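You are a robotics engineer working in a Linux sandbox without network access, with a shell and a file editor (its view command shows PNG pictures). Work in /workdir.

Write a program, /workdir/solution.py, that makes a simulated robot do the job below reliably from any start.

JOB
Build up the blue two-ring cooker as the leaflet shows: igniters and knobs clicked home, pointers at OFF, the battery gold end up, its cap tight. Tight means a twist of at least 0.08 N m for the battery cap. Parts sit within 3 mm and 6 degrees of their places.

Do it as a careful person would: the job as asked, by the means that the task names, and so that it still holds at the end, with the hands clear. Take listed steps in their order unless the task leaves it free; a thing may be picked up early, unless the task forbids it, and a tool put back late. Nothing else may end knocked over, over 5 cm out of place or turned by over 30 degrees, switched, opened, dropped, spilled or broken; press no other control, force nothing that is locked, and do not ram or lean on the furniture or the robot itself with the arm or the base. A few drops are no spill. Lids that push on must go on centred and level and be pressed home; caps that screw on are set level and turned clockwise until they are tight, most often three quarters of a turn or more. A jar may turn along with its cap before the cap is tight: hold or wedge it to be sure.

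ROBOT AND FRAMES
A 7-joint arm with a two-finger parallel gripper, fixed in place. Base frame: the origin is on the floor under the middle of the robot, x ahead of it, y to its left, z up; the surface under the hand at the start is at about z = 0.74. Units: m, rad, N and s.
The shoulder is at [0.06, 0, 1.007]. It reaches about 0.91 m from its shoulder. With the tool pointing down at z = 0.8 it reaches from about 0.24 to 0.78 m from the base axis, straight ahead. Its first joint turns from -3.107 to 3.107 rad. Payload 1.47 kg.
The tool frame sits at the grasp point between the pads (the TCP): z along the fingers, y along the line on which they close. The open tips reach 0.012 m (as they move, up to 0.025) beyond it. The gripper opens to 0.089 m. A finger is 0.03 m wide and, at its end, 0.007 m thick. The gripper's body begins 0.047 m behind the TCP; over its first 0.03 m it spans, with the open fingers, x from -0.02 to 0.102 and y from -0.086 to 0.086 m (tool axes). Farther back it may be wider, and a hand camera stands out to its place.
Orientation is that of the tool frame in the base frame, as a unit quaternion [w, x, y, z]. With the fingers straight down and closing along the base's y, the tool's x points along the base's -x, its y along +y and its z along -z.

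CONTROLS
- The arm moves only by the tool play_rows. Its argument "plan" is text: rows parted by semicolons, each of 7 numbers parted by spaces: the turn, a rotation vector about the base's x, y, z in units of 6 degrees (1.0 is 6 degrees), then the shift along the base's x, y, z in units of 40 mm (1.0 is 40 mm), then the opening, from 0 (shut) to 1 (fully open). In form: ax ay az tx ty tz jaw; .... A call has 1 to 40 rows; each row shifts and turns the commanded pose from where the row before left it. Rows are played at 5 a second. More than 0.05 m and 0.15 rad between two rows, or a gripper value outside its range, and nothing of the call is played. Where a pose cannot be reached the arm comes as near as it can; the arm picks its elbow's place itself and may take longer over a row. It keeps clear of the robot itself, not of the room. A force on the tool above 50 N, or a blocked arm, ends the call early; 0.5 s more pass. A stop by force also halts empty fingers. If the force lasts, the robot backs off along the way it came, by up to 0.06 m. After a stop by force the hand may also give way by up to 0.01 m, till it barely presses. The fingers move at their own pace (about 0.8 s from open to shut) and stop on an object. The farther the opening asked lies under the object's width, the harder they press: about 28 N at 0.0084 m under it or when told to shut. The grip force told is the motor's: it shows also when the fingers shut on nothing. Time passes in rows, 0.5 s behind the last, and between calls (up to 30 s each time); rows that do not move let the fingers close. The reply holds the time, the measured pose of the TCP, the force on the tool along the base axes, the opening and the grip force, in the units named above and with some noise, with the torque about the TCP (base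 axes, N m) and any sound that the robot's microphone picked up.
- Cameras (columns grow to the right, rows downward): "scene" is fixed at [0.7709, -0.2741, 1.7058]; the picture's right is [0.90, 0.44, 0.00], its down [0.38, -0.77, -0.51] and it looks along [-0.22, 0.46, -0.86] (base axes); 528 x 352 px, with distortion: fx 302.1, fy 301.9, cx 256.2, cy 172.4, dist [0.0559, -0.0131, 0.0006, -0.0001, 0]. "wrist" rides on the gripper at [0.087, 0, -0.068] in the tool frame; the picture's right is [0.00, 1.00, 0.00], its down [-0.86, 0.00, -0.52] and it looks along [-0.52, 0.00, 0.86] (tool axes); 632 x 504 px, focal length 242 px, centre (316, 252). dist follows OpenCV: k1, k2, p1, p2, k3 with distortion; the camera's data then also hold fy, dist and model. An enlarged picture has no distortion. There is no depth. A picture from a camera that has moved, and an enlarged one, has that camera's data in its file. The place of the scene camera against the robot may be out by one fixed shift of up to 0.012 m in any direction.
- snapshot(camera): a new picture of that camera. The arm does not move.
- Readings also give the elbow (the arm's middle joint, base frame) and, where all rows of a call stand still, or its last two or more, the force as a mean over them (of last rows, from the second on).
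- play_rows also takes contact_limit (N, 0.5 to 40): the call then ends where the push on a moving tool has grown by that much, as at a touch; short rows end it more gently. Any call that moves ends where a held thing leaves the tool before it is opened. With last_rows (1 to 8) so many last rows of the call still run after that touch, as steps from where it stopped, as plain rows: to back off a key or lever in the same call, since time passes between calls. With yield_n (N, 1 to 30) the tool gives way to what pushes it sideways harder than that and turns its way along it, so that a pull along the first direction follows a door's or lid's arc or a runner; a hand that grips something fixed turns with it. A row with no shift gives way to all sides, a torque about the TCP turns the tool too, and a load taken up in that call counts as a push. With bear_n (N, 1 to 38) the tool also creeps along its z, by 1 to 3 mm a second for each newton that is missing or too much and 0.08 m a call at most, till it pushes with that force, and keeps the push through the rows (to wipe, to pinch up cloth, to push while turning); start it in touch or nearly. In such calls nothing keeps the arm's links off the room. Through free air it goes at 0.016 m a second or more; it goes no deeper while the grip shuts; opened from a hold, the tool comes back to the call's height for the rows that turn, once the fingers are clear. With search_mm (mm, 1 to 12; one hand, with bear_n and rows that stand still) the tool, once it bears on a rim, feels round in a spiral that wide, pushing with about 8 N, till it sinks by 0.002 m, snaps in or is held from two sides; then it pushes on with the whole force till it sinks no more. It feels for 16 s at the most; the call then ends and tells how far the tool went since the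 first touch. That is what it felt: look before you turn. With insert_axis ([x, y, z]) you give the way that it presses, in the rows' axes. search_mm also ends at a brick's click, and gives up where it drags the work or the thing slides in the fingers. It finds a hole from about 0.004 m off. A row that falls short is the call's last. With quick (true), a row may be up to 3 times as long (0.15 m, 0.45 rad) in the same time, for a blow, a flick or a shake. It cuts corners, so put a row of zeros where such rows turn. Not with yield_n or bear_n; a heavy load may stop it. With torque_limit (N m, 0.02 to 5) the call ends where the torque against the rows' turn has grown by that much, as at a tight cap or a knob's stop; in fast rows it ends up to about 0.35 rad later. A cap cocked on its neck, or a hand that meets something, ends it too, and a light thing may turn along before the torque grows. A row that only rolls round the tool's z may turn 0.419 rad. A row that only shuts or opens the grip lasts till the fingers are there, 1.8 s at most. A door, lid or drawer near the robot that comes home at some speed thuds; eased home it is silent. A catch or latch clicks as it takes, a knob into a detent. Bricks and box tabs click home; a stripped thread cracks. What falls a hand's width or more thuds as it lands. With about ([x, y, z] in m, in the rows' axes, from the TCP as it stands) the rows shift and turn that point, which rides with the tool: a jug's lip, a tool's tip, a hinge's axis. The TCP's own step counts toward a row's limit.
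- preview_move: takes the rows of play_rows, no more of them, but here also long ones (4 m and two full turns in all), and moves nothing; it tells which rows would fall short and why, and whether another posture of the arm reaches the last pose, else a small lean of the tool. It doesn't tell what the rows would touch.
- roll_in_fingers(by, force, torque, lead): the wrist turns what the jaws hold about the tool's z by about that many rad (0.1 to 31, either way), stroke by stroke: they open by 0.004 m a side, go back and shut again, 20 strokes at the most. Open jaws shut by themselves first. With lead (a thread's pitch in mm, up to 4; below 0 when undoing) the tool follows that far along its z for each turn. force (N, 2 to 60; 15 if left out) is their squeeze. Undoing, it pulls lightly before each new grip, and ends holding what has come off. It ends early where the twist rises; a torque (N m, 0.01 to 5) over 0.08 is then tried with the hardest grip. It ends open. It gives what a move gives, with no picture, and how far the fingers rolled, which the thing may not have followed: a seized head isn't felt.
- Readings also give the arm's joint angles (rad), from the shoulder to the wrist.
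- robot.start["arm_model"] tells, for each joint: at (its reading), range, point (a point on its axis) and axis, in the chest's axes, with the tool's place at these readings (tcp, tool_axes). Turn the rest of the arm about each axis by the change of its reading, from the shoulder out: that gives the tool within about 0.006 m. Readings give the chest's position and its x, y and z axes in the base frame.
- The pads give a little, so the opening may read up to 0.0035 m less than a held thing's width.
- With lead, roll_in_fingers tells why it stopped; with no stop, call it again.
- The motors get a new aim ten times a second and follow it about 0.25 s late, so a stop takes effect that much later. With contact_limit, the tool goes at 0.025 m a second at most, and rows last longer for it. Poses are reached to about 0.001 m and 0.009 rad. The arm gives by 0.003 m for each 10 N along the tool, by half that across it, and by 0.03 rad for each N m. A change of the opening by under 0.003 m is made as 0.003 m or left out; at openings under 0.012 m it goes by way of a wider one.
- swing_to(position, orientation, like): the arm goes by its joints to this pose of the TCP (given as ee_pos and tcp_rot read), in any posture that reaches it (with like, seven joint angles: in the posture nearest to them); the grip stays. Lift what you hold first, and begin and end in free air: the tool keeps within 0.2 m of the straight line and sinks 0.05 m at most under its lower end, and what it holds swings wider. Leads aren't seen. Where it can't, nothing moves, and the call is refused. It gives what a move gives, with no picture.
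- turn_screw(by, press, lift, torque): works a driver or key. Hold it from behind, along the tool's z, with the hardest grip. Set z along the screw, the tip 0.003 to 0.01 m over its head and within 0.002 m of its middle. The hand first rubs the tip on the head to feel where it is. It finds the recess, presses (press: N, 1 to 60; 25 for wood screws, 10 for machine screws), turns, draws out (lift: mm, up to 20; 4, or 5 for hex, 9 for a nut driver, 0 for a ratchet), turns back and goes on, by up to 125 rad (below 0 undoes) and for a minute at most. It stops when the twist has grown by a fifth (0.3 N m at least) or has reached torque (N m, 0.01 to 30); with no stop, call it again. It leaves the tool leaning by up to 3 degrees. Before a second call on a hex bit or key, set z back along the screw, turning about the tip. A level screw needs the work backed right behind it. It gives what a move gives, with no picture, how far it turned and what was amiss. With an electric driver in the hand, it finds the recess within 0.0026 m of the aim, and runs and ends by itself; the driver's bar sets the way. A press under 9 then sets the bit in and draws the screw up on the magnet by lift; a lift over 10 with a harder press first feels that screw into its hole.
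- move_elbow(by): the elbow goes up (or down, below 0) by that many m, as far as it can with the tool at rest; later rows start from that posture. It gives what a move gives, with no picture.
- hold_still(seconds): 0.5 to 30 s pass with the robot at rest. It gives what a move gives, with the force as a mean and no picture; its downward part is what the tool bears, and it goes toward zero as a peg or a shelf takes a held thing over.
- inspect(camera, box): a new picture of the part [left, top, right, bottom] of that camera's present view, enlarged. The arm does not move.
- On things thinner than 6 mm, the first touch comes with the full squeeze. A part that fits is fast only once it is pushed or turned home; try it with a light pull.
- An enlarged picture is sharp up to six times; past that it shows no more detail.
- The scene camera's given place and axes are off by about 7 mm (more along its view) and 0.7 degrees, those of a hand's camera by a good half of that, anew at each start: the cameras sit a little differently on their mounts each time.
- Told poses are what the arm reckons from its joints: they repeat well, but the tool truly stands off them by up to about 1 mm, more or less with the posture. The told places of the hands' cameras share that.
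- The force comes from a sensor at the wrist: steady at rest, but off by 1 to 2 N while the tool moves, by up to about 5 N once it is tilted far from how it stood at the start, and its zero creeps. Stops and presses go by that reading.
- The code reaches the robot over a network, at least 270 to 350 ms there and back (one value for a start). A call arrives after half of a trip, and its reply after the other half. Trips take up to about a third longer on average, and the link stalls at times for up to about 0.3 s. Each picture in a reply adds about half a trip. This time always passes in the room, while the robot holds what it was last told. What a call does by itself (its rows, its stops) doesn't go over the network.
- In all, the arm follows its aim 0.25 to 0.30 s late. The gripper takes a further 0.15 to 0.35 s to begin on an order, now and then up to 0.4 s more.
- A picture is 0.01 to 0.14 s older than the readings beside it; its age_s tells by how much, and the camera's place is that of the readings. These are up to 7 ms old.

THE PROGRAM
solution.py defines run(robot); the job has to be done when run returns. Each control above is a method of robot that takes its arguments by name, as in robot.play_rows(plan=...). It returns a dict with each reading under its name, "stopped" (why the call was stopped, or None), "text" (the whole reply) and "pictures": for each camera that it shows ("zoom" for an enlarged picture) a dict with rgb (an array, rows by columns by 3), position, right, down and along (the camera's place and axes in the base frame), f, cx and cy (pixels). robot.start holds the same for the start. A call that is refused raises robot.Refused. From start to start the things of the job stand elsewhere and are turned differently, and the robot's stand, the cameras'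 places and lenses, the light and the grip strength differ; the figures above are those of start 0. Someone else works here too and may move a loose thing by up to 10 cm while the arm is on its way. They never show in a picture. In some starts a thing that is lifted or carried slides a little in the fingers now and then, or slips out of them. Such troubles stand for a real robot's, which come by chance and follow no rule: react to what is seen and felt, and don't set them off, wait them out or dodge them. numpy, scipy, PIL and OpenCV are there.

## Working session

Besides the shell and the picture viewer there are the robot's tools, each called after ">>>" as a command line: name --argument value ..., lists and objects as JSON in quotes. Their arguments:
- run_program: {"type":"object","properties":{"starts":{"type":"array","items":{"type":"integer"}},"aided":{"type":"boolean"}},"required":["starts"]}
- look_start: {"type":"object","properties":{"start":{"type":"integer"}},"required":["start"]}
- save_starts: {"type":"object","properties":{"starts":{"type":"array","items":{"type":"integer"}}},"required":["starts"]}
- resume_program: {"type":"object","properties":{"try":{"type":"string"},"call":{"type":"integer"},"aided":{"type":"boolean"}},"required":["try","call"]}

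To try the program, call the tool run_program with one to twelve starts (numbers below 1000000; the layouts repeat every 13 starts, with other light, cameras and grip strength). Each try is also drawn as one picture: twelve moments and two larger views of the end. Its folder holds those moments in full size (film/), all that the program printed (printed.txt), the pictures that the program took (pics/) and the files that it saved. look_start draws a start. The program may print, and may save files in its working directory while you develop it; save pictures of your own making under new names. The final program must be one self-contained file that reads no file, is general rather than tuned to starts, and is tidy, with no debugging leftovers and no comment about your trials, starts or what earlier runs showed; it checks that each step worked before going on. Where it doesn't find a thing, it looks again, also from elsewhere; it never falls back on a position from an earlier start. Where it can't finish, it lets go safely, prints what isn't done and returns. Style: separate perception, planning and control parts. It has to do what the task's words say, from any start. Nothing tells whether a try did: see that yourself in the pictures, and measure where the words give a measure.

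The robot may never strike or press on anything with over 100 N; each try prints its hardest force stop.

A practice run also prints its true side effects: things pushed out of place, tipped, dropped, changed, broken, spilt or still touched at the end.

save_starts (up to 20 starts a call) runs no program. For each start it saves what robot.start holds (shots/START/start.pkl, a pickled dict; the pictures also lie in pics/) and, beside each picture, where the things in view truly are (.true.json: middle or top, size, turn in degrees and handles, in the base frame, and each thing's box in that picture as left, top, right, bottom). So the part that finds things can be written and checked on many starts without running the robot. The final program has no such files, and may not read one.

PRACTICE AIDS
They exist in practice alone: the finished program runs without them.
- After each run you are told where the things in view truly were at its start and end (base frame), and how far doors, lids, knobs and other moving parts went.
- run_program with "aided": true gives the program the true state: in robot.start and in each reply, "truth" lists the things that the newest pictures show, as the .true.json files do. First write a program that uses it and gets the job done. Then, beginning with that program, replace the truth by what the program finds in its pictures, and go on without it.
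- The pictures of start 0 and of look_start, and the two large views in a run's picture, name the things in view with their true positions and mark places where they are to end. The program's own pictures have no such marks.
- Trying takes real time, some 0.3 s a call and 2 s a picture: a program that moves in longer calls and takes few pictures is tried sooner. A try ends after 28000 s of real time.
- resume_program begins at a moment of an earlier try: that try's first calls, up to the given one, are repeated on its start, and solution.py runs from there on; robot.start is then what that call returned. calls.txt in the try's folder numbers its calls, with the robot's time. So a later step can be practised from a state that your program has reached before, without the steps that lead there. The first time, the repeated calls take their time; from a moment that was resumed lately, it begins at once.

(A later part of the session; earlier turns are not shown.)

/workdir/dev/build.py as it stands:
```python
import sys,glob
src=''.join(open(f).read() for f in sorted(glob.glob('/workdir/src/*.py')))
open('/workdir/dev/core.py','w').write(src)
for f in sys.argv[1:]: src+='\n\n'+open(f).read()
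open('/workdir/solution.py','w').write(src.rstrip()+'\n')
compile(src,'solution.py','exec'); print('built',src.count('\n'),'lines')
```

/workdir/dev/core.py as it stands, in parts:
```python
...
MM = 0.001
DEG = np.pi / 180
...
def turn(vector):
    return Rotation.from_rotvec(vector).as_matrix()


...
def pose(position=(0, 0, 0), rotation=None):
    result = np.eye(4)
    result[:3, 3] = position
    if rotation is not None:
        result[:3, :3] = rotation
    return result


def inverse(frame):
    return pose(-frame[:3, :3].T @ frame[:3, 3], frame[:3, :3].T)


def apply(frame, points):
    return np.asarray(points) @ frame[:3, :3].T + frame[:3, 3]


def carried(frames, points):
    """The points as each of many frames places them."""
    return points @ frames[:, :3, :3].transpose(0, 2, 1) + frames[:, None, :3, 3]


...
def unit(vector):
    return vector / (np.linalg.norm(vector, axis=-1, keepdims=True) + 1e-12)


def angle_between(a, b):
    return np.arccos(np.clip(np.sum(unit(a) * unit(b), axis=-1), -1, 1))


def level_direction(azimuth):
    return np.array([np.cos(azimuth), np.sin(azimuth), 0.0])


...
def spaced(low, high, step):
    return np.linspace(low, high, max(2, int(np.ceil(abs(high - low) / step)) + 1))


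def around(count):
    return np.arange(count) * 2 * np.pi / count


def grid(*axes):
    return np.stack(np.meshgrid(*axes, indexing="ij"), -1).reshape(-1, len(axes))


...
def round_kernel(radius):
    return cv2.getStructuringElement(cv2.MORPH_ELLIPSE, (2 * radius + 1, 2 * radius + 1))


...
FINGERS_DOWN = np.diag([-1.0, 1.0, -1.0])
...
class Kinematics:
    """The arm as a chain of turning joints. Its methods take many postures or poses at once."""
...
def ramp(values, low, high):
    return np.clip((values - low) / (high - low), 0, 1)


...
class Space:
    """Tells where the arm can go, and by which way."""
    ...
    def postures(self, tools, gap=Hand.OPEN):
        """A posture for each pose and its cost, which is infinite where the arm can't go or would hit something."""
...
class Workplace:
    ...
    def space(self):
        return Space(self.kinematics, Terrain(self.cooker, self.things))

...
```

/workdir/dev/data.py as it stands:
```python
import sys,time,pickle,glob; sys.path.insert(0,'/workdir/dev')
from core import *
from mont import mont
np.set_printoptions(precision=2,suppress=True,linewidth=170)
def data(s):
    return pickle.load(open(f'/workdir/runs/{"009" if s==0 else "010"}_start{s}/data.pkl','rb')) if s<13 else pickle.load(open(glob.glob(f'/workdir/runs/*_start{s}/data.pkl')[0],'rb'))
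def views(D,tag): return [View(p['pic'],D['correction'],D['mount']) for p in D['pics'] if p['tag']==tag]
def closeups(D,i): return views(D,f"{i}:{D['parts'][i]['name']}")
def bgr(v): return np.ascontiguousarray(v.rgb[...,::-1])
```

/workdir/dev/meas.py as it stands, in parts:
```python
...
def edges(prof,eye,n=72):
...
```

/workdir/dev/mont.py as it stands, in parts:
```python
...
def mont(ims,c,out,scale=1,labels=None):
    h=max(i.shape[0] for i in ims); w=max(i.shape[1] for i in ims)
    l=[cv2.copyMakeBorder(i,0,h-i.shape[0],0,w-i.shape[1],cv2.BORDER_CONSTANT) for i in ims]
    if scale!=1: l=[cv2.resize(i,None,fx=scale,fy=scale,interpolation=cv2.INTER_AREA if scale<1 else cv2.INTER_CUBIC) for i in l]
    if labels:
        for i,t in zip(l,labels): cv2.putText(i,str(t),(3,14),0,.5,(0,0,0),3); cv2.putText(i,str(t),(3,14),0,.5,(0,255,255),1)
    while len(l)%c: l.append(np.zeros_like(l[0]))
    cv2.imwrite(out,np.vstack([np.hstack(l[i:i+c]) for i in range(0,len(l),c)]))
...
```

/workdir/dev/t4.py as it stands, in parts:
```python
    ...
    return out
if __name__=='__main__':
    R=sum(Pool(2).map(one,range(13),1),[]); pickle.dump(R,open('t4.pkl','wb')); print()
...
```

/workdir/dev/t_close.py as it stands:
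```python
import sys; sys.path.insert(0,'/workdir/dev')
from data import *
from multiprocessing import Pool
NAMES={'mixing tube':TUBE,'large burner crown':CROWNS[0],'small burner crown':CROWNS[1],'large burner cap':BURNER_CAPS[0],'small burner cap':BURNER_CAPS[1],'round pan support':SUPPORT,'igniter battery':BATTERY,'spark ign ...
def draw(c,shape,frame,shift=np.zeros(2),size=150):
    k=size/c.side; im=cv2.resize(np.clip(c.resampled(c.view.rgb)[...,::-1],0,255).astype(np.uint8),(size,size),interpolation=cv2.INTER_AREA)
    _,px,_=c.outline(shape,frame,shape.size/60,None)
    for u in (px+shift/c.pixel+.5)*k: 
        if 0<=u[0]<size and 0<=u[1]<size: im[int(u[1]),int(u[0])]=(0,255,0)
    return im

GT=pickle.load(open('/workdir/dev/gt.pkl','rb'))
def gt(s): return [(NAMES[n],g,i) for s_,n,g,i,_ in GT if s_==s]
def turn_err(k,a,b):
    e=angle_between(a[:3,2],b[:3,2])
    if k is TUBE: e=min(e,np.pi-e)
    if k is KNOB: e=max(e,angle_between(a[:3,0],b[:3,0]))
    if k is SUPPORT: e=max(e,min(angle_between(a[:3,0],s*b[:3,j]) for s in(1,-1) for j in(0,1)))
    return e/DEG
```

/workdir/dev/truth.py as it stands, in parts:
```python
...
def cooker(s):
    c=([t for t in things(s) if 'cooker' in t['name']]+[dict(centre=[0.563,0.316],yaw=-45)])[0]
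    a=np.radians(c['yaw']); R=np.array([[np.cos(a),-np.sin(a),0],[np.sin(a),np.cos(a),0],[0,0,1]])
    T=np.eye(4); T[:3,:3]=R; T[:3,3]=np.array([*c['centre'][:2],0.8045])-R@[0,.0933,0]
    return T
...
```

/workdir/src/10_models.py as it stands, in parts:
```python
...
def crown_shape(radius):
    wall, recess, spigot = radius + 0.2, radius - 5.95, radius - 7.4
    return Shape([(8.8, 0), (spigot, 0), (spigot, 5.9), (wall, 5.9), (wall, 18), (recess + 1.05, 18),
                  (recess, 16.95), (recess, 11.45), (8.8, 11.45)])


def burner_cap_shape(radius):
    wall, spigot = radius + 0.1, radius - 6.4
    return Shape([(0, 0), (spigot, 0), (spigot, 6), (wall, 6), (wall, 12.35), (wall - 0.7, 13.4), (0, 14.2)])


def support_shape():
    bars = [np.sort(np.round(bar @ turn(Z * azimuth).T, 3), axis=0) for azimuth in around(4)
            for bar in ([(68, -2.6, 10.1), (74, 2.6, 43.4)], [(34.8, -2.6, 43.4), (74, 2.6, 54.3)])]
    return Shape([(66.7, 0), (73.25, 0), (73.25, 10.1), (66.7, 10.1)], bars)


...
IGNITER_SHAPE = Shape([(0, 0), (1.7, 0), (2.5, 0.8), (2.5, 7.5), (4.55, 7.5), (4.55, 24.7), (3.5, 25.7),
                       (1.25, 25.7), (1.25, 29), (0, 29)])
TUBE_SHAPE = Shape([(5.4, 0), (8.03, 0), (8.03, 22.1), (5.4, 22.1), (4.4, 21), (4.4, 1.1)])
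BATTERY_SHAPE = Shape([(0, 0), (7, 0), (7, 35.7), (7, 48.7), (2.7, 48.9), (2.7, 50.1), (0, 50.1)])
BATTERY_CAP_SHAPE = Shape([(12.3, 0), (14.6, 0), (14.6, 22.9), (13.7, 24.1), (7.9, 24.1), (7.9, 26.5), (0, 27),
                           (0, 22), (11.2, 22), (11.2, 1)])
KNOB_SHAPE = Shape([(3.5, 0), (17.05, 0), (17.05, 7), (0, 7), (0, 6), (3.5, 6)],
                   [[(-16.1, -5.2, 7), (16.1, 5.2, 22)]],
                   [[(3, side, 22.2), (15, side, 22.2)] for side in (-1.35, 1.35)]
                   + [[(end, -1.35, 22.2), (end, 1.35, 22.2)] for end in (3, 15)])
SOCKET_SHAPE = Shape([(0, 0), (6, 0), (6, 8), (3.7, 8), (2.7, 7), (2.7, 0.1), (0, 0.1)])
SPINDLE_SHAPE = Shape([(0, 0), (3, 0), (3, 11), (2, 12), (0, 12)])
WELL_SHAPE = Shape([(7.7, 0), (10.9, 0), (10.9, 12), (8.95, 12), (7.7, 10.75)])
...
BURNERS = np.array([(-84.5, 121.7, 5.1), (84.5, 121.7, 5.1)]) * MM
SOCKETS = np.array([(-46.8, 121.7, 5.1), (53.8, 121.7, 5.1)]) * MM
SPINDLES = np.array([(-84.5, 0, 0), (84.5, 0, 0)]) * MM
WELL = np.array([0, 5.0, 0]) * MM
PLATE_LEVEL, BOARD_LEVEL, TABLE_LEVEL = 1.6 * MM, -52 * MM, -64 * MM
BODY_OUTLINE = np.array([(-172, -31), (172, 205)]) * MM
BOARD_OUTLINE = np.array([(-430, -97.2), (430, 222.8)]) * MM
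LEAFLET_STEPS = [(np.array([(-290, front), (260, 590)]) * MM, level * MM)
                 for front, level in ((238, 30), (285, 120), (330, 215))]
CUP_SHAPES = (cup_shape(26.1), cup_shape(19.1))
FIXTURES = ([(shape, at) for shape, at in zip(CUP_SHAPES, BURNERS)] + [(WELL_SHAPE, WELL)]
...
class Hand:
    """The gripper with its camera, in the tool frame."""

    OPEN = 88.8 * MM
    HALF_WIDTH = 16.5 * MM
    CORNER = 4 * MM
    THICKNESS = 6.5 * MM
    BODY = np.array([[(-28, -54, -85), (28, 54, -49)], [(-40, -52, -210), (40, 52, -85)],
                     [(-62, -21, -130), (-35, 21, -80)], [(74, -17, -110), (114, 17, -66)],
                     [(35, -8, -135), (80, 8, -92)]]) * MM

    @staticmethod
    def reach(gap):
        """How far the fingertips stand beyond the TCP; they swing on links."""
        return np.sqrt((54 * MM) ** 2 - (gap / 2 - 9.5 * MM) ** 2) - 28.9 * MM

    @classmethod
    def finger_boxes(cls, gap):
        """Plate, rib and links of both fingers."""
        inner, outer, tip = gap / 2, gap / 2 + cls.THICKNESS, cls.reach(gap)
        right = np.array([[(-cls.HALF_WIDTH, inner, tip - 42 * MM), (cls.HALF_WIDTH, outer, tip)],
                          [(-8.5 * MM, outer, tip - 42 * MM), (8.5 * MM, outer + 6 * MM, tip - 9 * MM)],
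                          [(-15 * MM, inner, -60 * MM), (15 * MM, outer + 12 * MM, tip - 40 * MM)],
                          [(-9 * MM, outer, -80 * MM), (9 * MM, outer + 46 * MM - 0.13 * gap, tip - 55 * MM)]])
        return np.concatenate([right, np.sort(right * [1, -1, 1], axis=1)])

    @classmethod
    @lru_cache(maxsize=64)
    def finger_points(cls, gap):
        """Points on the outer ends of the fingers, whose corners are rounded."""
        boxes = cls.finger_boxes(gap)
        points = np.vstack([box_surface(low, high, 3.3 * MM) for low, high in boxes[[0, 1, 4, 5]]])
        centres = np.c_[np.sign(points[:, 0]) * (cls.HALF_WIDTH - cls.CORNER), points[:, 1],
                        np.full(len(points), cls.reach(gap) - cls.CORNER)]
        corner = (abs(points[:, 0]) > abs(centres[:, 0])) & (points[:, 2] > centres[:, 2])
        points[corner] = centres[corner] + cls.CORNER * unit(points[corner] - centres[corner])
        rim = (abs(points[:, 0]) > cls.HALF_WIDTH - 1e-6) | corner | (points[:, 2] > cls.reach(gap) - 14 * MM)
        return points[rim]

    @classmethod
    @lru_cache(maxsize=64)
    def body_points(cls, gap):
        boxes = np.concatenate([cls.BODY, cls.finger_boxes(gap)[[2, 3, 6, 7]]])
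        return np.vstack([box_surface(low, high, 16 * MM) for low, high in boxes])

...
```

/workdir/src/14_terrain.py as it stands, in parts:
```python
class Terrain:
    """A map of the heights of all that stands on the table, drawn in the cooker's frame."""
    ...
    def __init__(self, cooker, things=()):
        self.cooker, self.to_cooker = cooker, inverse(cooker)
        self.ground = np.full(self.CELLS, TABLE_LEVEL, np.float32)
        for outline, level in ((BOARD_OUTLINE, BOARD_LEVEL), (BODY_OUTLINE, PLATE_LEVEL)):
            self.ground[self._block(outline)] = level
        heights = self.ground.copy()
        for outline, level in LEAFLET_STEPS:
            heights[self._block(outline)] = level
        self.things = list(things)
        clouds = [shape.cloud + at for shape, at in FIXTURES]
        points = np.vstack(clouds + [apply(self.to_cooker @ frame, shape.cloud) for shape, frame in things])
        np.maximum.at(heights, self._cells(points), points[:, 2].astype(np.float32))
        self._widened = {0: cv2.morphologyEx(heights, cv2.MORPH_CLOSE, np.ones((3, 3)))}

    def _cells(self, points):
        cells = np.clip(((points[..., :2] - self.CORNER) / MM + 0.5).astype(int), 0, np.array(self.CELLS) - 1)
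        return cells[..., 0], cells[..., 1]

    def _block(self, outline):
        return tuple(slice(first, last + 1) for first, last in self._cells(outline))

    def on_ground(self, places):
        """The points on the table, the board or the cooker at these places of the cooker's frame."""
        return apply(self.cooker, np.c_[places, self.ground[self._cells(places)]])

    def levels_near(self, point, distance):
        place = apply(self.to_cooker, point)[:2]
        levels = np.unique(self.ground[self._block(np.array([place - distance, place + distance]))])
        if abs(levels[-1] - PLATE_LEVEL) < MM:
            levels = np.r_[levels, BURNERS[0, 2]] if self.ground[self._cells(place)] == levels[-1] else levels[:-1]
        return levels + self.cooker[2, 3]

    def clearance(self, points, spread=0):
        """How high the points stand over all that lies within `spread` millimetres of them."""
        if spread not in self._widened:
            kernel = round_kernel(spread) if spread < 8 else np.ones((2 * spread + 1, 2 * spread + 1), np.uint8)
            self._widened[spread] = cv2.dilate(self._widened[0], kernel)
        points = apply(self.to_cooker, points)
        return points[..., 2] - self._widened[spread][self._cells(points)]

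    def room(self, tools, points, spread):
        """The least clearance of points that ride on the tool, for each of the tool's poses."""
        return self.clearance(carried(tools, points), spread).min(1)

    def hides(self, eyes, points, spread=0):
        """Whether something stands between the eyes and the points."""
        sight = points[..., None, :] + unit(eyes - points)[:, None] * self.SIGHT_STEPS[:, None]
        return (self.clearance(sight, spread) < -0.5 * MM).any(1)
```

View /workdir/dev/a.png

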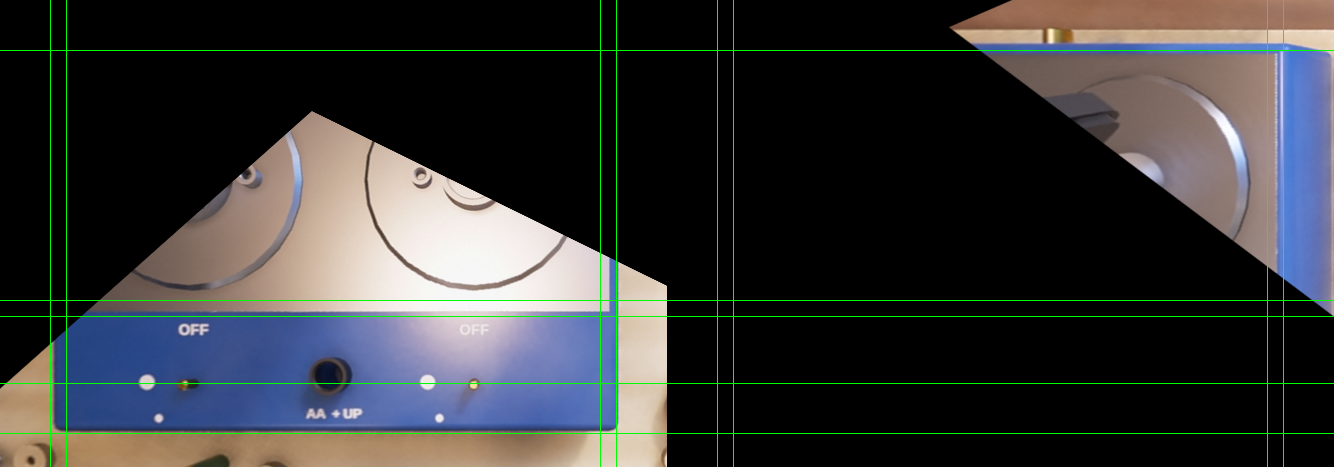

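```bash
cd /workdir && python3 - <<'E'
import re
p='src/10_models.py'; s=open(p).read()
s=s.replace('''PLATE_LEVEL, BOARD_LEVEL, TABLE_LEVEL = 1.6 * MM, -52 * MM, -64 * MM
BODY_OUTLINE = np.array([(-172, -31), (172, 205)]) * MM
''','''PLATE_LEVEL, BOARD_LEVEL, TABLE_LEVEL = 1.6 * MM, -52 * MM, -64 * MM
PLATE_OUTLINE = np.array([(-166, 43), (166, 198)]) * MM
BODY_OUTLINE = np.array([(-171, -30), (171, 205)]) * MM
''')
s=s.replace('''LEAFLET_STEPS = [(np.array([(-290, front), (260, 590)]) * MM, level * MM)
                 for front, level in ((238, 30), (285, 120), (330, 215))]
''','''SEARCH_OUTLINE = np.array([(-600, -150), (600, 340)]) * MM
# Blocks that the arm keeps out of: the leaning leaflet, and the ends of the table, where other things stand.
KEEP_OUT = ([(np.array([(-290, front), (260, 590)]) * MM, level * MM)
             for front, level in ((238, 30), (285, 120), (330, 215))]
            + [(np.array([(left, -140), (left + 170, 590)]) * MM, 20 * MM) for left in (-800, 630)])
''')
s=s.replace('''    OPEN = 88.8 * MM
''','''    OPEN = 88.8 * MM
    SIDE_ROOM = 3.5 * MM
''')
s=s.replace('''    @classmethod
    def hides(cls, eye, points, gap, margin):''','''    @classmethod
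    def opening_for(cls, width):
        return max(width + 2 * cls.SIDE_ROOM, 13 * MM)

    @classmethod
    @lru_cache(maxsize=64)
    def closing_points(cls, width):
        """Points on the fingers as they stand open round a thing of that width, and on their tips once shut on it."""
        shut = cls.finger_points(width)
        return np.vstack([cls.finger_points(cls.opening_for(width)), shut[shut[:, 2] > cls.reach(width) - 3 * MM]])

    @classmethod
    def on_pads(cls, points, gap):
        """Which points lie between the pads, well away from their edges."""
        beyond = np.stack([abs(points[..., 0]) - cls.HALF_WIDTH, points[..., 2] - cls.reach(gap)]) + cls.CORNER
        return (np.hypot(*np.maximum(beyond, 0)) < cls.CORNER - MM) & (points[..., 2] > cls.reach(gap) - 34 * MM)

    @classmethod
    def hides(cls, eye, points, gap, margin):''')
open(p,'w').write(s)

p='src/14_terrain.py'; s=open(p).read()
s=s.replace("((BOARD_OUTLINE, BOARD_LEVEL), (BODY_OUTLINE, PLATE_LEVEL))","((BOARD_OUTLINE, BOARD_LEVEL), (BODY_OUTLINE, 0), (PLATE_OUTLINE, PLATE_LEVEL))")
s=s.replace("LEAFLET_STEPS","KEEP_OUT")
s=s[:s.index("    def levels_near")]+'''    def levels_near(self, point, distance):
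        """The heights on which a thing near the point may rest."""
        place = apply(self.to_cooker, point)[:2]
        levels = np.unique(self.ground[self._block(np.array([place - distance, place + distance]))])
        levels = levels[(levels < TABLE_LEVEL / 2) == (self.ground[self._cells(place)] < TABLE_LEVEL / 2)]
        if levels[-1] > PLATE_LEVEL / 2:
            levels = np.r_[levels, BURNERS[0, 2]]
        return levels + self.cooker[2, 3]

    def _heights(self, spread):
        if spread not in self._widened:
            kernel = round_kernel(spread) if spread < 8 else np.ones((2 * spread + 1, 2 * spread + 1), np.uint8)
            self._widened[spread] = cv2.dilate(self._widened[0], kernel)
        return self._widened[spread]

    def clearance(self, points, spread=0):
        """How high the points stand over all that lies within `spread` millimetres of them."""
        points = apply(self.to_cooker, points)
        return points[..., 2] - self._heights(spread)[self._cells(points)]

    def room(self, tools, points, spread):
        """The least clearance of points that ride on the tool, for each of the tool's poses."""
        return self.clearance(carried(tools, points), spread).min(1)

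    def shifted_room(self, points, shifts, spread):
        """The least clearance of the points, for each shift of them all."""
        points, shifts = apply(self.to_cooker, points), shifts @ self.cooker[:3, :3]
        places = np.ravel_multi_index(self._cells(points), self.CELLS)
        steps = np.round(shifts[:, :2] / MM).astype(int) @ [self.CELLS[1], 1]
        heights = self._heights(spread).take(places + steps[:, None], mode="clip")
        return (np.float32(points[:, 2]) - heights).min(1) + shifts[:, 2]

    def hides(self, eyes, points, spread=0):
        """Whether something stands between the eyes and the points."""
        sight = points[..., None, :] + unit(eyes - points)[:, None] * self.SIGHT_STEPS[:, None]
        return (self.clearance(sight, spread) < -0.5 * MM).any(1)

    def bare_spots(self):
        """Points on the board and the cooker, and how far the bare flat ground reaches round each."""
        bare = (self._heights(1) - self.ground < 0.5 * MM) & (self.ground > TABLE_LEVEL + MM)
        bare &= self.ground == cv2.erode(self.ground, np.ones((3, 3)))
        radii = cv2.distanceTransform(np.uint8(bare), cv2.DIST_L2, 5) * MM
        places = grid(*[spaced(low, high, 8 * MM) for low, high in BOARD_OUTLINE.T])
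        return self.on_ground(places), radii[self._cells(places)]


'''
open(p,'w').write(s)
E
cat > src/11_grips.py <<'E'
@dataclass(eq=False)
class Handle:
    """Two opposite faces of a part. In each of its `frames` the fingers close along y and bear on the `spots`."""

    width: float
    spots: np.ndarray
    frames: np.ndarray
    rotations: np.ndarray
    cost: float = 0.0


def tilted_tools(steepest, rolls=(0,)):
    """Rotations of the tool that close along y and lean by up to that many degrees from straight down."""
    tilts = np.arange(-steepest, steepest + 1, 7.5) * DEG
    return np.array([turn(Y * tilt) @ FINGERS_DOWN @ turn(Z * roll) for roll in rolls for tilt in tilts])


def yawed(count):
    return np.array([pose(rotation=turn(Z * yaw)) for yaw in around(count)])


def wall_handle(radius, low, high, steepest, frames=yawed(24)):
    spots = grid([0], [0], spaced(low, high, 0.5)) * MM
    return Handle(2 * radius * MM, spots, frames, tilted_tools(steepest))


def bar_handle(thickness, lengthwise, upward, steepest, frames):
    spots = grid(spaced(*lengthwise, 2), [0], spaced(*upward, 1.2)) * MM
    return Handle(thickness * MM, spots, frames, tilted_tools(steepest, (0, np.pi)))


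def end_handle(length, radius):
    """The two ends of a lying part, by which it can be fetched out of a corner."""
    spots = np.array([radius * np.array([np.cos(angle), 0, np.sin(angle)]) for angle in around(16)]) * MM
    frames = yawed(24) @ pose(Z * length / 2 * MM, turn(X * np.pi / 2))
    return Handle(length * MM, spots, frames, tilted_tools(0, (0, np.pi)), 1.0)


class Grips:
    """The ways to hold a part by a handle with one rotation of the tool: the tool's places, and a cost for each."""

    LEAST_HOLD = 4.5 * MM

    def __init__(self, shape, handle, rotation):
        self.handle, self.rotation = handle, rotation
        reach, spots = Hand.reach(handle.width), handle.spots @ rotation
        middle, half = spots.mean(0), np.ptp(spots, axis=0) / 2
        steps = int((Hand.HALF_WIDTH + half[0]) / (2.5 * MM))
        places = middle - grid(np.arange(-steps, steps + 1) * 2.5 * MM, [0],
                               reach - np.arange(MM - half[2], max(half[2] + 5 * MM, 14 * MM), max(MM, half[2] / 12)))
        held = Hand.on_pads(spots - places[:, None], handle.width)
        shares = held / np.maximum(1, held.sum(1, keepdims=True))
        centres = shares @ spots
        lengths = np.sqrt(12 * np.maximum(0, shares @ np.sum(spots ** 2, axis=1) - np.sum(centres ** 2, axis=1)))
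        cloud = apply(inverse(handle.frames[0]), shape.sparse) @ rotation
        good = (lengths > self.LEAST_HOLD) & ~self._strikes(cloud, places)
        off_pad = abs(centres - places)[:, 0] / Hand.HALF_WIDTH
        lever = np.linalg.norm(centres - cloud.mean(0), axis=1)
        costs = handle.cost + 12 * MM / np.maximum(lengths, MM) + 0.3 * off_pad + lever / 0.1
        self.places, self.costs = places[good] @ rotation.T, costs[good]

    def _strikes(self, cloud, places):
        """Whether the part, given along the tool's axes, is in the way of the hand as that comes to each place."""
        width, margin = self.handle.width, np.array([[-1, 0, -1000], [1, 0, 1]]) * MM
        fingers = [Hand.finger_boxes(gap) + margin for gap in (width + MM, Hand.opening_for(width) + MM)]
        struck = np.zeros(len(places), bool)
        for low, high in np.concatenate([*fingers, Hand.BODY + 8 * margin]):
            beside = cloud[(cloud[:, 1] > low[1]) & (cloud[:, 1] < high[1])]
            across, along = (beside[:, axis] - places[:, axis, None] for axis in (0, 2))
            struck |= ((across > low[0]) & (across < high[0]) & (along < high[2])).any(1)
        return struck


E
cat > src/12_kinds.py <<'E'
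def upright(yaws=(0,)):
    return list(turn(np.outer(yaws, Z)))


def leaning(angle, count, yaws=(0,), sweep=2 * np.pi):
    return [turn(level_direction(azimuth) * angle * DEG) @ rotation
            for azimuth in around(count) * sweep / (2 * np.pi) for rotation in upright(yaws)]


def band(radius, heights, count=8):
    return np.array([radius * level_direction(azimuth) + Z * height
                     for height in heights for azimuth in around(count)]) * MM


@dataclass(eq=False)
class Kind:
    """One sort of part: what it looks like, how it may rest and how it can be held."""

    name: str
    shape: Shape
    rests: list                         # the rotations in which it is looked for
    patches: list                       # colours, each with points that have it
    handles: list
    alike: np.ndarray = field(default_factory=lambda: yawed(24))    # turns that make no difference to it
    count: int = 1
    stands: bool = True
    lies: bool = False
    showiest_height: float = 12 * MM
    sure_score: float = 0.7

    @cached_property
    def grips(self):
        every = [Grips(self.shape, handle, rotation) for handle in self.handles for rotation in handle.rotations]
        return [grips for grips in every if len(grips.costs)]

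    def middle(self, frame):
        return apply(frame, self.shape.middle)

    def resting(self, rotation, point):
        """Its pose with that rotation, standing on the level of the point with its middle over it."""
        lowest = ((self.shape.sparse - self.shape.middle) @ rotation[2]).min()
        return pose(point - Z * lowest - rotation @ self.shape.middle, rotation)

    def squared(self, frame, cooker):
        """The same pose of a round part with its y level, and along the cooker's where it stands upright."""
        if len(self.alike) < 24:
            return frame
        axis = frame[:3, 2]
        x = unit(np.cross(np.cross(Z, axis) if abs(axis[2]) < 0.99 else cooker[:3, 1], axis))
        return pose(frame[:3, 3], np.c_[x, np.cross(axis, x), axis])


DISC_RESTS = upright() + leaning(12, 6) + leaning(24, 12) + leaning(36, 18)
KNOB_YAWS, SUPPORT_YAWS = around(20), around(22) / 4
EITHER_END_UP = np.concatenate([yawed(24), yawed(24) @ pose(Z * TUBE_SHAPE.height, turn(Y * np.pi))])


def crown_kind(name, radius):
    return Kind(name, crown_shape(radius), DISC_RESTS, [("pale", band(radius - 2.5, [18], 16))],
                [wall_handle(radius + 0.2, 5.9, 18, 45)])


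def burner_cap_kind(name, radius):
    return Kind(name, burner_cap_shape(radius), DISC_RESTS, [("dark", band(radius - 3, [13.5], 16))],
                [wall_handle(radius + 0.1, 6, 12.35, 45)])


IGNITER = Kind("igniter", IGNITER_SHAPE, upright() + leaning(90, 36), [("pale", band(4.55, [11, 16, 21]))],
               [wall_handle(4.55, 7.5, 24.7, 135), end_handle(25.7, 1.7)],
               count=2, stands=False, lies=True, showiest_height=5 * MM)
TUBE = Kind("mixing tube", TUBE_SHAPE, upright() + leaning(90, 18, sweep=np.pi),
            [("brass", np.r_[band(8.03, [4, 11, 18]), band(6.7, [0, 22.1])])],
            [wall_handle(8.03, 0, 22.1, 90, EITHER_END_UP), end_handle(22.1, 6.7)], EITHER_END_UP, count=2, lies=True)
CROWNS = (crown_kind("large crown", 29), crown_kind("small crown", 22))
BURNER_CAPS = (burner_cap_kind("large burner cap", 29), burner_cap_kind("small burner cap", 22))
SUPPORT = Kind("pan support", support_shape(), upright(SUPPORT_YAWS) + leaning(8.5, 8, SUPPORT_YAWS),
               [("dark", np.r_[band(70, [10.1], 20), band(45, [54.3], 4), band(62, [54.3], 4)])],
               [bar_handle(5.2, (34.8, 74), (43.4, 54.3), 60, yawed(4))], yawed(4), count=2)
BATTERY = Kind("battery", BATTERY_SHAPE, upright() + leaning(90, 40),
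               [("green", band(7, [18, 24, 30])), ("brass", np.r_[band(7, [39, 45]), band(5, [48.8])])],
               [wall_handle(7, 0, 48.7, 120), end_handle(50.1, 2.7)], lies=True, showiest_height=25 * MM)
BATTERY_CAP = Kind("battery cap", BATTERY_CAP_SHAPE, upright() + leaning(90, 30),
                   [("red", np.r_[band(14.6, [5, 12, 19]), band(11, [24.1])])],
                   [wall_handle(14.6, 0, 22.9, 135)], lies=True)
KNOB = Kind("knob", KNOB_SHAPE, upright(KNOB_YAWS) + leaning(27, 10, KNOB_YAWS) + leaning(39, 14, KNOB_YAWS),
            [("dark", np.r_[band(14, [7], 12), np.array([(x, 0, 22) for x in (-13, -9, -5)]) * MM]),
             ("white", np.array([(x, 0, 22) for x in (6, 9, 12)]) * MM)],
            [bar_handle(10.4, (-16.1, 16.1), (7, 22), 45, yawed(1))], yawed(1), count=2)
KINDS = (SUPPORT, *BURNER_CAPS, *CROWNS, BATTERY_CAP, KNOB, BATTERY, TUBE, IGNITER)


@dataclass(eq=False)
class Place:
    """A pose that a part is to be put in, and how the hand may hold it there."""

    frame: np.ndarray
    slack: float = 0.0                  # how far above the pose it may be let go
    slant: float = 90 * DEG             # how far the tool may lean
    on_axis: bool = False               # whether the tool must stand on the part's axis


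@dataclass(eq=False)
class Step:
    """One line of the leaflet: a part, its seat in the cooker's frame, and what takes it there."""

    name: str
    kind: Kind
    seat: Place
    fixture: tuple                      # the shape that takes the part, and its place
    depth: float                        # the part's way from its first touch of the fixture to its seat
    clicks: bool = False
    screws: bool = False


def leaflet_steps():
    def seat(position, slack, slant, yaw=0, on_axis=False):
        return Place(pose(position, turn(Z * yaw * DEG)), slack * MM, slant * DEG, on_axis)

    sides = ("left", "right")
    crown_rise, cap_rise = Z * 6.1 * MM, Z * 18.1 * MM
    steps = [Step(f"{side} igniter", IGNITER, seat(at + Z * 0.5 * MM, 2, 50), (SOCKET_SHAPE, at), 7.5 * MM, clicks=True)
             for side, at in zip(sides, SOCKETS)]
    steps += [Step(f"{side} mixing tube", TUBE, seat(at, 2, 30), (cup, at), 8 * MM)
              for side, cup, at in zip(sides, CUP_SHAPES, BURNERS)]
    steps += [Step(kind.name, kind, seat(at + crown_rise, 0, 45), (cup, at), 5.9 * MM)
              for kind, cup, at in zip(CROWNS, CUP_SHAPES, BURNERS)]
    steps += [Step(kind.name, kind, seat(at + cap_rise, 0, 45), (crown.shape, at + crown_rise), 6 * MM)
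              for kind, crown, at in zip(BURNER_CAPS, CROWNS, BURNERS)]
    steps += [Step(f"{side} pan support", SUPPORT, seat(np.r_[at[:2], PLATE_LEVEL], 0, 60, 45),
                   (cap.shape, at + cap_rise), 3.5 * MM) for side, cap, at in zip(sides, BURNER_CAPS, BURNERS)]
    steps += [Step("battery", BATTERY, seat(WELL - Z * 24 * MM, 12, 45), (WELL_SHAPE, WELL), 36 * MM),
              Step("battery cap", BATTERY_CAP, seat(WELL + Z * 4 * MM, 0, 3, on_axis=True), (WELL_SHAPE, WELL), 8 * MM,
                   screws=True)]
    return steps + [Step(f"{side} knob", KNOB, seat(at + Z * MM, 0, 30, 90), (SPINDLE_SHAPE, at), 11 * MM, clicks=True)
                    for side, at in zip(sides, SPINDLES)]


E
cat > src/32_grasps.py <<'E'
# ======================================================================================
# Planning: how to take a part and where to put it
# ======================================================================================

@dataclass
class Move:
    """A part is taken with the tool at `grasp` in the part's frame, and brought to `place`."""

    grasp: np.ndarray
    width: float
    place: Place
    cost: float


class Planner:
    """Finds holds on a part that suit both where it lies and where it goes, by way of a rest if there are none."""

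    HOVER = 55 * MM
    STEEPEST, STEEPEST_CLOSING = 68 * DEG, 46 * DEG
    LEAST_ROOM = 0.5 * MM
    REST_COST = 2.5

    def __init__(self, space, kind):
        self.space, self.terrain, self.kind = space, space.terrain, kind
        self.ends = np.cumsum([0] + [len(grips.costs) for grips in kind.grips])
        self.own_costs = np.concatenate([grips.costs for grips in kind.grips])

    def _arm_costs(self, tools, slant):
        """What it costs the arm to hold the tool in each pose, and to hover before it."""
        tilts, closing_tilts = angle_between(tools[:, :3, 2], -Z), np.arcsin(abs(tools[:, 2, 1]))
        costs = np.full(len(tools), np.inf)
        usable = (tilts < min(slant, self.STEEPEST) + 0.01) & (closing_tilts < self.STEEPEST_CLOSING)
        if usable.any():
            hovers = tools[usable] @ pose(-Z * self.HOVER)
            strain = self.space.postures(np.concatenate([tools[usable], hovers]), 30 * MM)[1].reshape(2, -1).max(0)
            costs[usable] = strain + 0.6 * tilts[usable] ** 2 + 0.8 * closing_tilts[usable]
        return costs

    def _room_costs(self, tool, shifts, width, slack):
        """What it costs that the hand comes close to other things, for each shift of the tool's pose."""
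        fingers = apply(tool, Hand.closing_points(width))
        body = apply(tool, Hand.body_points(Hand.opening_for(width)))
        body = body[self.terrain.clearance(body, 40) < 45 * MM]
        costs = np.zeros(len(shifts))
        for points, spread, least, weight in ((fingers, 1, self.LEAST_ROOM, 0.3), (body, 7, 4 * MM, 0.5)):
            left = np.isfinite(costs)
            if len(points) and left.any():
                near, wide = (self.terrain.shifted_room(points, shifts[left], s) - least for s in (spread, 2 * spread + 1))
                tight = ramp(near, 3 * least, 0) + 2 * ramp(wide, 0, -3 * MM) + 2 * ramp(near, 0, -slack - 1e-6)
                costs[left] += np.where(near > -slack, weight * tight, np.inf)
        return costs

    def grip_costs(self, place, wanted, refused=()):
        """For each wanted grip: its least cost on a part in that place, and the tool's pose that has it."""
        costs, tools = np.full(self.ends[-1], np.inf), np.zeros((self.ends[-1], 4, 4))
        options = []
        for grips, first, last in zip(self.kind.grips, self.ends, self.ends[1:]):
            chosen = np.flatnonzero(wanted[first:last] & ((abs(grips.places[:, 0]) < MM) | (not place.on_axis)))
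            if len(chosen):
                centre = grips.places[chosen].mean(0)
                options += [(grips, first + chosen, (grips.places[chosen] - centre) @ frame[:3, :3].T,
                             frame @ pose(centre, grips.rotation)) for frame in place.frame @ grips.handle.frames]
        if not options:
            return costs, tools
        centred = np.array([tool for *_, tool in options])
        arm_costs = self._arm_costs(centred, place.slant)
        for tool in refused:
            arm_costs[np.linalg.norm(centred[:, :3, :3] - tool[:3, :3], axis=(1, 2)) < 0.3] = np.inf
        for index in np.argsort(arm_costs)[:np.isfinite(arm_costs).sum()]:
            grips, numbers, shifts, tool = options[index]
            open_ones = costs[numbers] > arm_costs[index]
            numbers, shifts = numbers[open_ones], shifts[open_ones]
            total = arm_costs[index] + self._room_costs(tool, shifts, grips.handle.width, place.slack)
            better = total < costs[numbers]
            costs[numbers[better]], tools[numbers[better]] = total[better], tool
            tools[numbers[better], :3, 3] += shifts[better]
        return costs, tools

    def rests(self, near, lying):
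        """Places on bare ground, handy for the arm, where the part can be set down to be taken anew."""
        points, radii = self.terrain.bare_spots()
        reach = np.linalg.norm((points - self.space.kinematics.shoulder)[:, :2], axis=1)
        merit = np.minimum(radii, 45 * MM) - 0.1 * abs(reach - 0.48) - 0.015 * np.linalg.norm(points - near, axis=1)
        merit[radii < 8 * MM + (self.kind.shape.size / 2 if lying else self.kind.shape.radius)] = -np.inf
        places = []
        for _ in range(4):
            if np.isfinite(merit.max()):
                point = points[merit.argmax()]
                merit[np.linalg.norm(points - point, axis=1) < 0.1] = -np.inf
                frames = [self.kind.resting(rotation, point) for rotation in (leaning(90, 12) if lying else upright())]
                places += [Place(self.kind.squared(frame, self.terrain.cooker)) for frame in frames]
        return places

    def _best_onward(self, place, onward):
        """The least cost of going on from a place, given each grip's cost from there on."""
        total = self.own_costs + onward
        return (total + self.grip_costs(place, np.isfinite(total))[0]).min()

    def first_move(self, frame, seat, refused=()):
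        """The first move of the cheapest way from the part's pose to its seat, or None."""
        every = np.ones(self.ends[-1], bool)
        taking, tools = self.grip_costs(Place(frame), every, refused)
        taking += self.own_costs
        onward, goals = self.grip_costs(seat, every)[0], np.full(self.ends[-1], seat)
        for lying in [False] * self.kind.stands + [True] * self.kind.lies:
            if (taking + onward).min() < self.REST_COST + 2.5:
                break
            rests = self.rests(frame[:3, 3], lying)
            values = np.array([self.REST_COST + self._best_onward(rest, onward) for rest in rests])
            wanted = np.isfinite(taking) | (self.kind.lies and not lying)
            for index in np.argsort(values)[:min(6, np.isfinite(values).sum())]:
                total = values[index] + self.grip_costs(rests[index], wanted)[0]
                goals[total < onward] = rests[index]
                onward = np.minimum(onward, total)
        best = np.argmin(taking + onward)
        if np.isinf(taking[best] + onward[best]):
            return None
        width = self.kind.grips[np.searchsorted(self.ends, best, "right") - 1].handle.width
        return Move(inverse(frame) @ tools[best], width, goals[best], taking[best] + onward[best])

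    def put_downs(self, grasp, width, place):
        """The poses that a part in that grasp can take at the place, best first."""
        frames = place.frame @ self.kind.alike
        tools = frames @ grasp
        costs = self._arm_costs(tools, place.slant + 15 * DEG)
        for index in np.flatnonzero(np.isfinite(costs)):
            costs[index] += self._room_costs(tools[index], np.zeros((1, 3)), width, place.slack + 1.5 * MM)[0]
        return frames[np.argsort(costs)[:np.isfinite(costs).sum()]]


E
cat > dev/t9.py <<'E'
from t_close import *
def one(s):
    D=data(s); K=Kinematics(D['start']); C=D['cooker']; parts=[(k,k.squared(g,C)) for k,g,_ in gt(s)]; fitted=[]; out=[]
    for st in leaflet_steps():
        c=[p for p in parts if p[0] is st.kind]
        if not c: continue
        p=c[0]; parts=[q for q in parts if q is not p]; seat=Place(C@st.seat.frame,st.seat.slack,st.seat.slant,st.seat.on_axis)
        t0=time.time(); P=Planner(Space(K,Terrain(C,[(k.shape,f) for k,f in parts+fitted])),st.kind); f=p[1]; txt=f"{s:2d} {st.name:18s} tilt {angle_between(f[:3,2],Z)/DEG:3.0f}"; n=0
        for _ in range(4):
            m=P.first_move(f,seat)
            if m is None: txt+=' NONE'; n=9; break
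            t=f@m.grasp; pd=P.put_downs(m.grasp,m.width,m.place); n+=1
            txt+=f" | c{m.cost:.1f} w{m.width*1000:.0f} pick{angle_between(t[:3,2],-Z)/DEG:.0f}"
            if not len(pd): txt+=' NOPUT'; n=9; break
            t=pd[0]@m.grasp; txt+=f" put{angle_between(t[:3,2],-Z)/DEG:.0f}"
            if m.place is seat: break
            f=st.kind.squared(pd[0],C); txt+=f" {'lie' if abs(f[2,2])<.5 else 'stand'}{(apply(inverse(C),f[:3,3])*1000).round().astype(int)[:2]}"
        fitted.append((st.kind,seat.frame)); out.append((n,m.cost if m else 0,txt+f" {time.time()-t0:.1f}s"))
    return out
if __name__=='__main__':
    t=time.time()
    for k in KINDS: print(k.name,sum(len(g.costs) for g in k.grips),round(time.time()-t,1),end='; ')
    print()
    S=[int(a) for a in sys.argv[1:]]
    R=sum(Pool(2).map(one,S or range(13)),[])
    for n,c,t in R:
        if S or n>1 or c>3.5: print(t)
E
export OMP_NUM_THREADS=1 OPENBLAS_NUM_THREADS=1; python3 dev/build.py && cd dev && time python3 t9.py 0 1
```

```text
built 1526 lines
pan support 15004 0.5; large burner cap 1836 0.6; small burner cap 1836 0.6; large crown 2341 0.8; small crown 2341 0.9; battery cap 9306 1.2; knob 6014 1.7; battery 13721 2.0; mixing tube 6880 2.0; igniter 7891 2.1; 
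 0 left igniter       tilt  90 | c6.1 w9 pick0 put0 lie[-336   55] | c2.9 w9 pick53 put38 2.4s
 0 right igniter      tilt  90 | c6.1 w9 pick45 put45 2.0s
 0 left mixing tube   tilt  90 | c10.1 w16 pick22 put23 lie[56 -4] | c6.5 w16 pick60 put30 stand[-223   51] | c1.5 w16 pick15 put15 13.2s
 0 right mixing tube  tilt   0 | c1.7 w16 pick0 put0 0.5s
 0 large crown        tilt   0 | c1.2 w58 pick0 put0 0.4s
 0 small crown        tilt   0 | c1.2 w44 pick0 put0 0.4s
 0 large burner cap   tilt   0 | c3.3 w58 pick30 put30 0.4s
 0 small burner cap   tilt   0 | c3.3 w44 pick30 put30 0.4s
 0 left pan support   tilt   0 | c0.9 w5 pick0 put0 0.2s
 0 right pan support  tilt   8 | c1.0 w5 pick8 put0 0.2s
 0 battery            tilt   0 | c1.6 w14 pick7 put8 0.8s
 0 battery cap        tilt   0 | c0.6 w29 pick0 put0 0.4s
 0 left knob          tilt  41 | c3.9 w10 pick28 put30 0.1s
 1 left igniter       tilt  90 NONE 1.6s
 1 right igniter      tilt  90 | c6.4 w9 pick0 put0 lie[-209   55] | c3.0 w9 pick53 put38 2.3s
 1 left mixing tube   tilt   0 | c1.5 w16 pick15 put15 0.5s
 1 right mixing tube  tilt   0 | c1.7 w16 pick0 put0 0.5s
 1 large crown        tilt   0 | c1.2 w58 pick0 put0 0.4s
 1 small crown        tilt  35 | c1.3 w44 pick20 put15 0.4s
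 1 large burner cap   tilt   0 | c3.3 w58 pick30 put30 0.4s
 1 small burner cap   tilt   0 | c3.3 w44 pick30 put30 0.4s
 1 left pan support   tilt   0 | c1.0 w5 pick8 put8 0.2s
 1 right pan support  tilt   9 | c0.9 w5 pick1 put8 0.2s
 1 battery            tilt   0 | c1.7 w14 pick7 put8 0.8s
 1 battery cap        tilt  90 | c5.9 w29 pick22 put67 stand[311 -50] | c0.6 w29 pick0 put0 3.9s
 1 left knob          tilt  36 | c1.9 w10 pick28 put8 0.1s
 1 right knob         tilt   0 | c0.7 w10 pick15 put15 0.1s/workdir/dev/core.py:1229: RuntimeWarning: invalid value encountered in arcsin
  tilts, closing_tilts = angle_between(tools[:, :3, 2], -Z), np.arcsin(abs(tools[:, 2, 1]))
/workdir/dev/core.py:1229: RuntimeWarning: invalid value encountered in arcsin
  tilts, closing_tilts = angle_between(tools[:, :3, 2], -Z), np.arcsin(abs(tools[:, 2, 1]))

real	0m23.955s
user	0m34.941s
sys	0m0.823s
```

```bash
cd /workdir && python3 - <<'E'
p='src/32_grasps.py'; s=open(p).read()
s=s.replace("np.arcsin(abs(tools[:, 2, 1]))","abs(angle_between(tools[:, :3, 1], Z) - np.pi / 2)")
s=s.replace('''        self.own_costs = np.concatenate([grips.costs for grips in kind.grips])
''','''        self.own_costs = np.concatenate([grips.costs for grips in kind.grips])
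        self.own_costs -= self.own_costs.min()
''')
s=s.replace("self.REST_COST + 2.5:","self.REST_COST + 1.5:")
open(p,'w').write(s)
p='src/12_kinds.py'; s=open(p).read()
s=s.replace("seat(at + cap_rise, 0, 45)","seat(at + cap_rise, 2, 45)")
open(p,'w').write(s)
E
cat > dev/t10.py <<'E'
from t_close import *
ims=[];L=[]
for s in range(13):
    D=data(s); C=D['cooker']; G=gt(s); T=Terrain(C,[(k.shape,g) for k,g,_ in G])
    for k,g,i in G:
        if k is IGNITER:
            c=T._cells(apply(inverse(C),k.middle(g))); h=T._widened[0][c[0]-60:c[0]+60,c[1]-60:c[1]+60].T[::-1]
            im=cv2.applyColorMap(np.uint8(np.clip((h+.066)/.07,0,1)*255),cv2.COLORMAP_TURBO); a=(inverse(C)@g)[:3,2]
            cv2.line(im,(60,60),(int(60+20*a[0]),int(60-20*a[1])),(255,255,255)); ims.append(im); L.append(s)
mont(ims,9,'/workdir/dev/a.png',1.3,L)
E
export OMP_NUM_THREADS=1 OPENBLAS_NUM_THREADS=1; python3 dev/build.py && cd dev && python3 t10.py && time python3 t9.py
```

```text
built 1527 lines
pan support 15004 0.5; large burner cap 1836 0.6; small burner cap 1836 0.7; large crown 2341 0.8; small crown 2341 0.9; battery cap 9306 1.2; knob 6014 1.7; battery 13721 1.9; mixing tube 6880 2.0; igniter 7891 2.0; 
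 0 left igniter       tilt  90 | c4.7 w9 pick0 put0 lie[-336   55] | c2.2 w9 pick53 put38 2.5s
 0 right igniter      tilt  90 | c5.2 w9 pick0 put0 lie[-336   55] | c2.3 w9 pick53 put38 2.4s
 0 left mixing tube   tilt  90 | c8.5 w16 pick22 put23 lie[56 -4] | c5.4 w16 pick60 put30 stand[-223   51] | c0.9 w16 pick15 put15 16.1s
 1 left igniter       tilt  90 NONE 2.9s
 1 right igniter      tilt  90 | c5.0 w9 pick0 put0 lie[-209   55] | c2.3 w9 pick53 put38 2.9s
 1 battery cap        tilt  90 | c4.8 w29 pick22 put67 stand[311 -50] | c0.1 w29 pick0 put0 5.0s
 2 left igniter       tilt  90 NONE 1.8s
 2 right igniter      tilt  90 NONE 1.8s
 3 left igniter       tilt  90 | c3.9 w9 pick52 put38 0.5s
 3 right igniter      tilt  90 NONE 1.9s
 3 left mixing tube   tilt  90 | c7.8 w16 pick45 put45 stand[303 -27] | c0.9 w16 pick15 put15 7.4s
 3 right mixing tube  tilt  90 | c6.6 w16 pick53 put38 stand[-382   51] | c1.2 w16 pick0 put0 7.7s
 4 left igniter       tilt  90 NONE 2.0s
 4 right igniter      tilt  90 | c8.0 w9 pick0 put0 lie[-113    8] | c1.9 w9 pick68 put23 2.5s
 5 battery            tilt  90 | c6.1 w14 pick8 put8 lie[-365   22] | c3.1 w14 pick68 put23 7.6s
 5 battery cap        tilt  90 | c6.3 w29 pick27 put67 stand[-127    4] | c0.1 w29 pick0 put0 6.1s
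 6 left igniter       tilt  90 | c4.8 w9 pick0 put0 lie[210  97] | c2.3 w9 pick53 put38 2.8s
 6 right igniter      tilt  90 | c4.8 w9 pick52 put38 3.0s
 6 battery            tilt  90 | c9.9 w14 pick27 put23 lie[290  10] | c3.3 w14 pick68 put23 6.9s
 7 left igniter       tilt  90 NONE 2.2s
 7 right igniter      tilt  90 | c4.6 w9 pick0 put0 lie[-121    1] | c1.9 w9 pick68 put23 2.9s
 8 left igniter       tilt  90 | c5.0 w9 pick0 put0 lie[125  15] | c1.9 w9 pick68 put23 3.3s
 8 right igniter      tilt  89 | c6.1 w9 pick1 put0 lie[283 -36] | c2.3 w9 pick53 put38 2.9s
 8 right mixing tube  tilt  90 | c9.5 w16 pick0 put0 lie[290 -61] | c5.8 w16 pick60 put30 stand[287 -50] | c1.2 w16 pick0 put0 16.6s
 9 left igniter       tilt  90 NONE 2.4s
 9 right igniter      tilt  90 NONE 3.2s
 9 left mixing tube   tilt  90 | c5.5 w16 pick22 put67 stand[127   4] | c0.9 w16 pick15 put15 9.9s
10 left igniter       tilt  90 | c4.7 w9 pick0 put0 lie[123  12] | c1.9 w9 pick68 put23 2.7s
10 right igniter      tilt  90 | c6.4 w9 pick8 put8 lie[-370   58] | c2.4 w9 pick53 put38 2.7s
11 right igniter      tilt  90 | c6.6 w9 pick0 put0 lie[210  12] | c2.3 w9 pick53 put38 3.0s
12 left igniter       tilt  90 | c4.6 w9 pick0 put0 lie[-113    8] | c1.9 w9 pick68 put23 3.1s
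12 right igniter      tilt  90 NONE 2.5s
real	1m49.422s
user	3m9.364s
sys	0m1.063s
```

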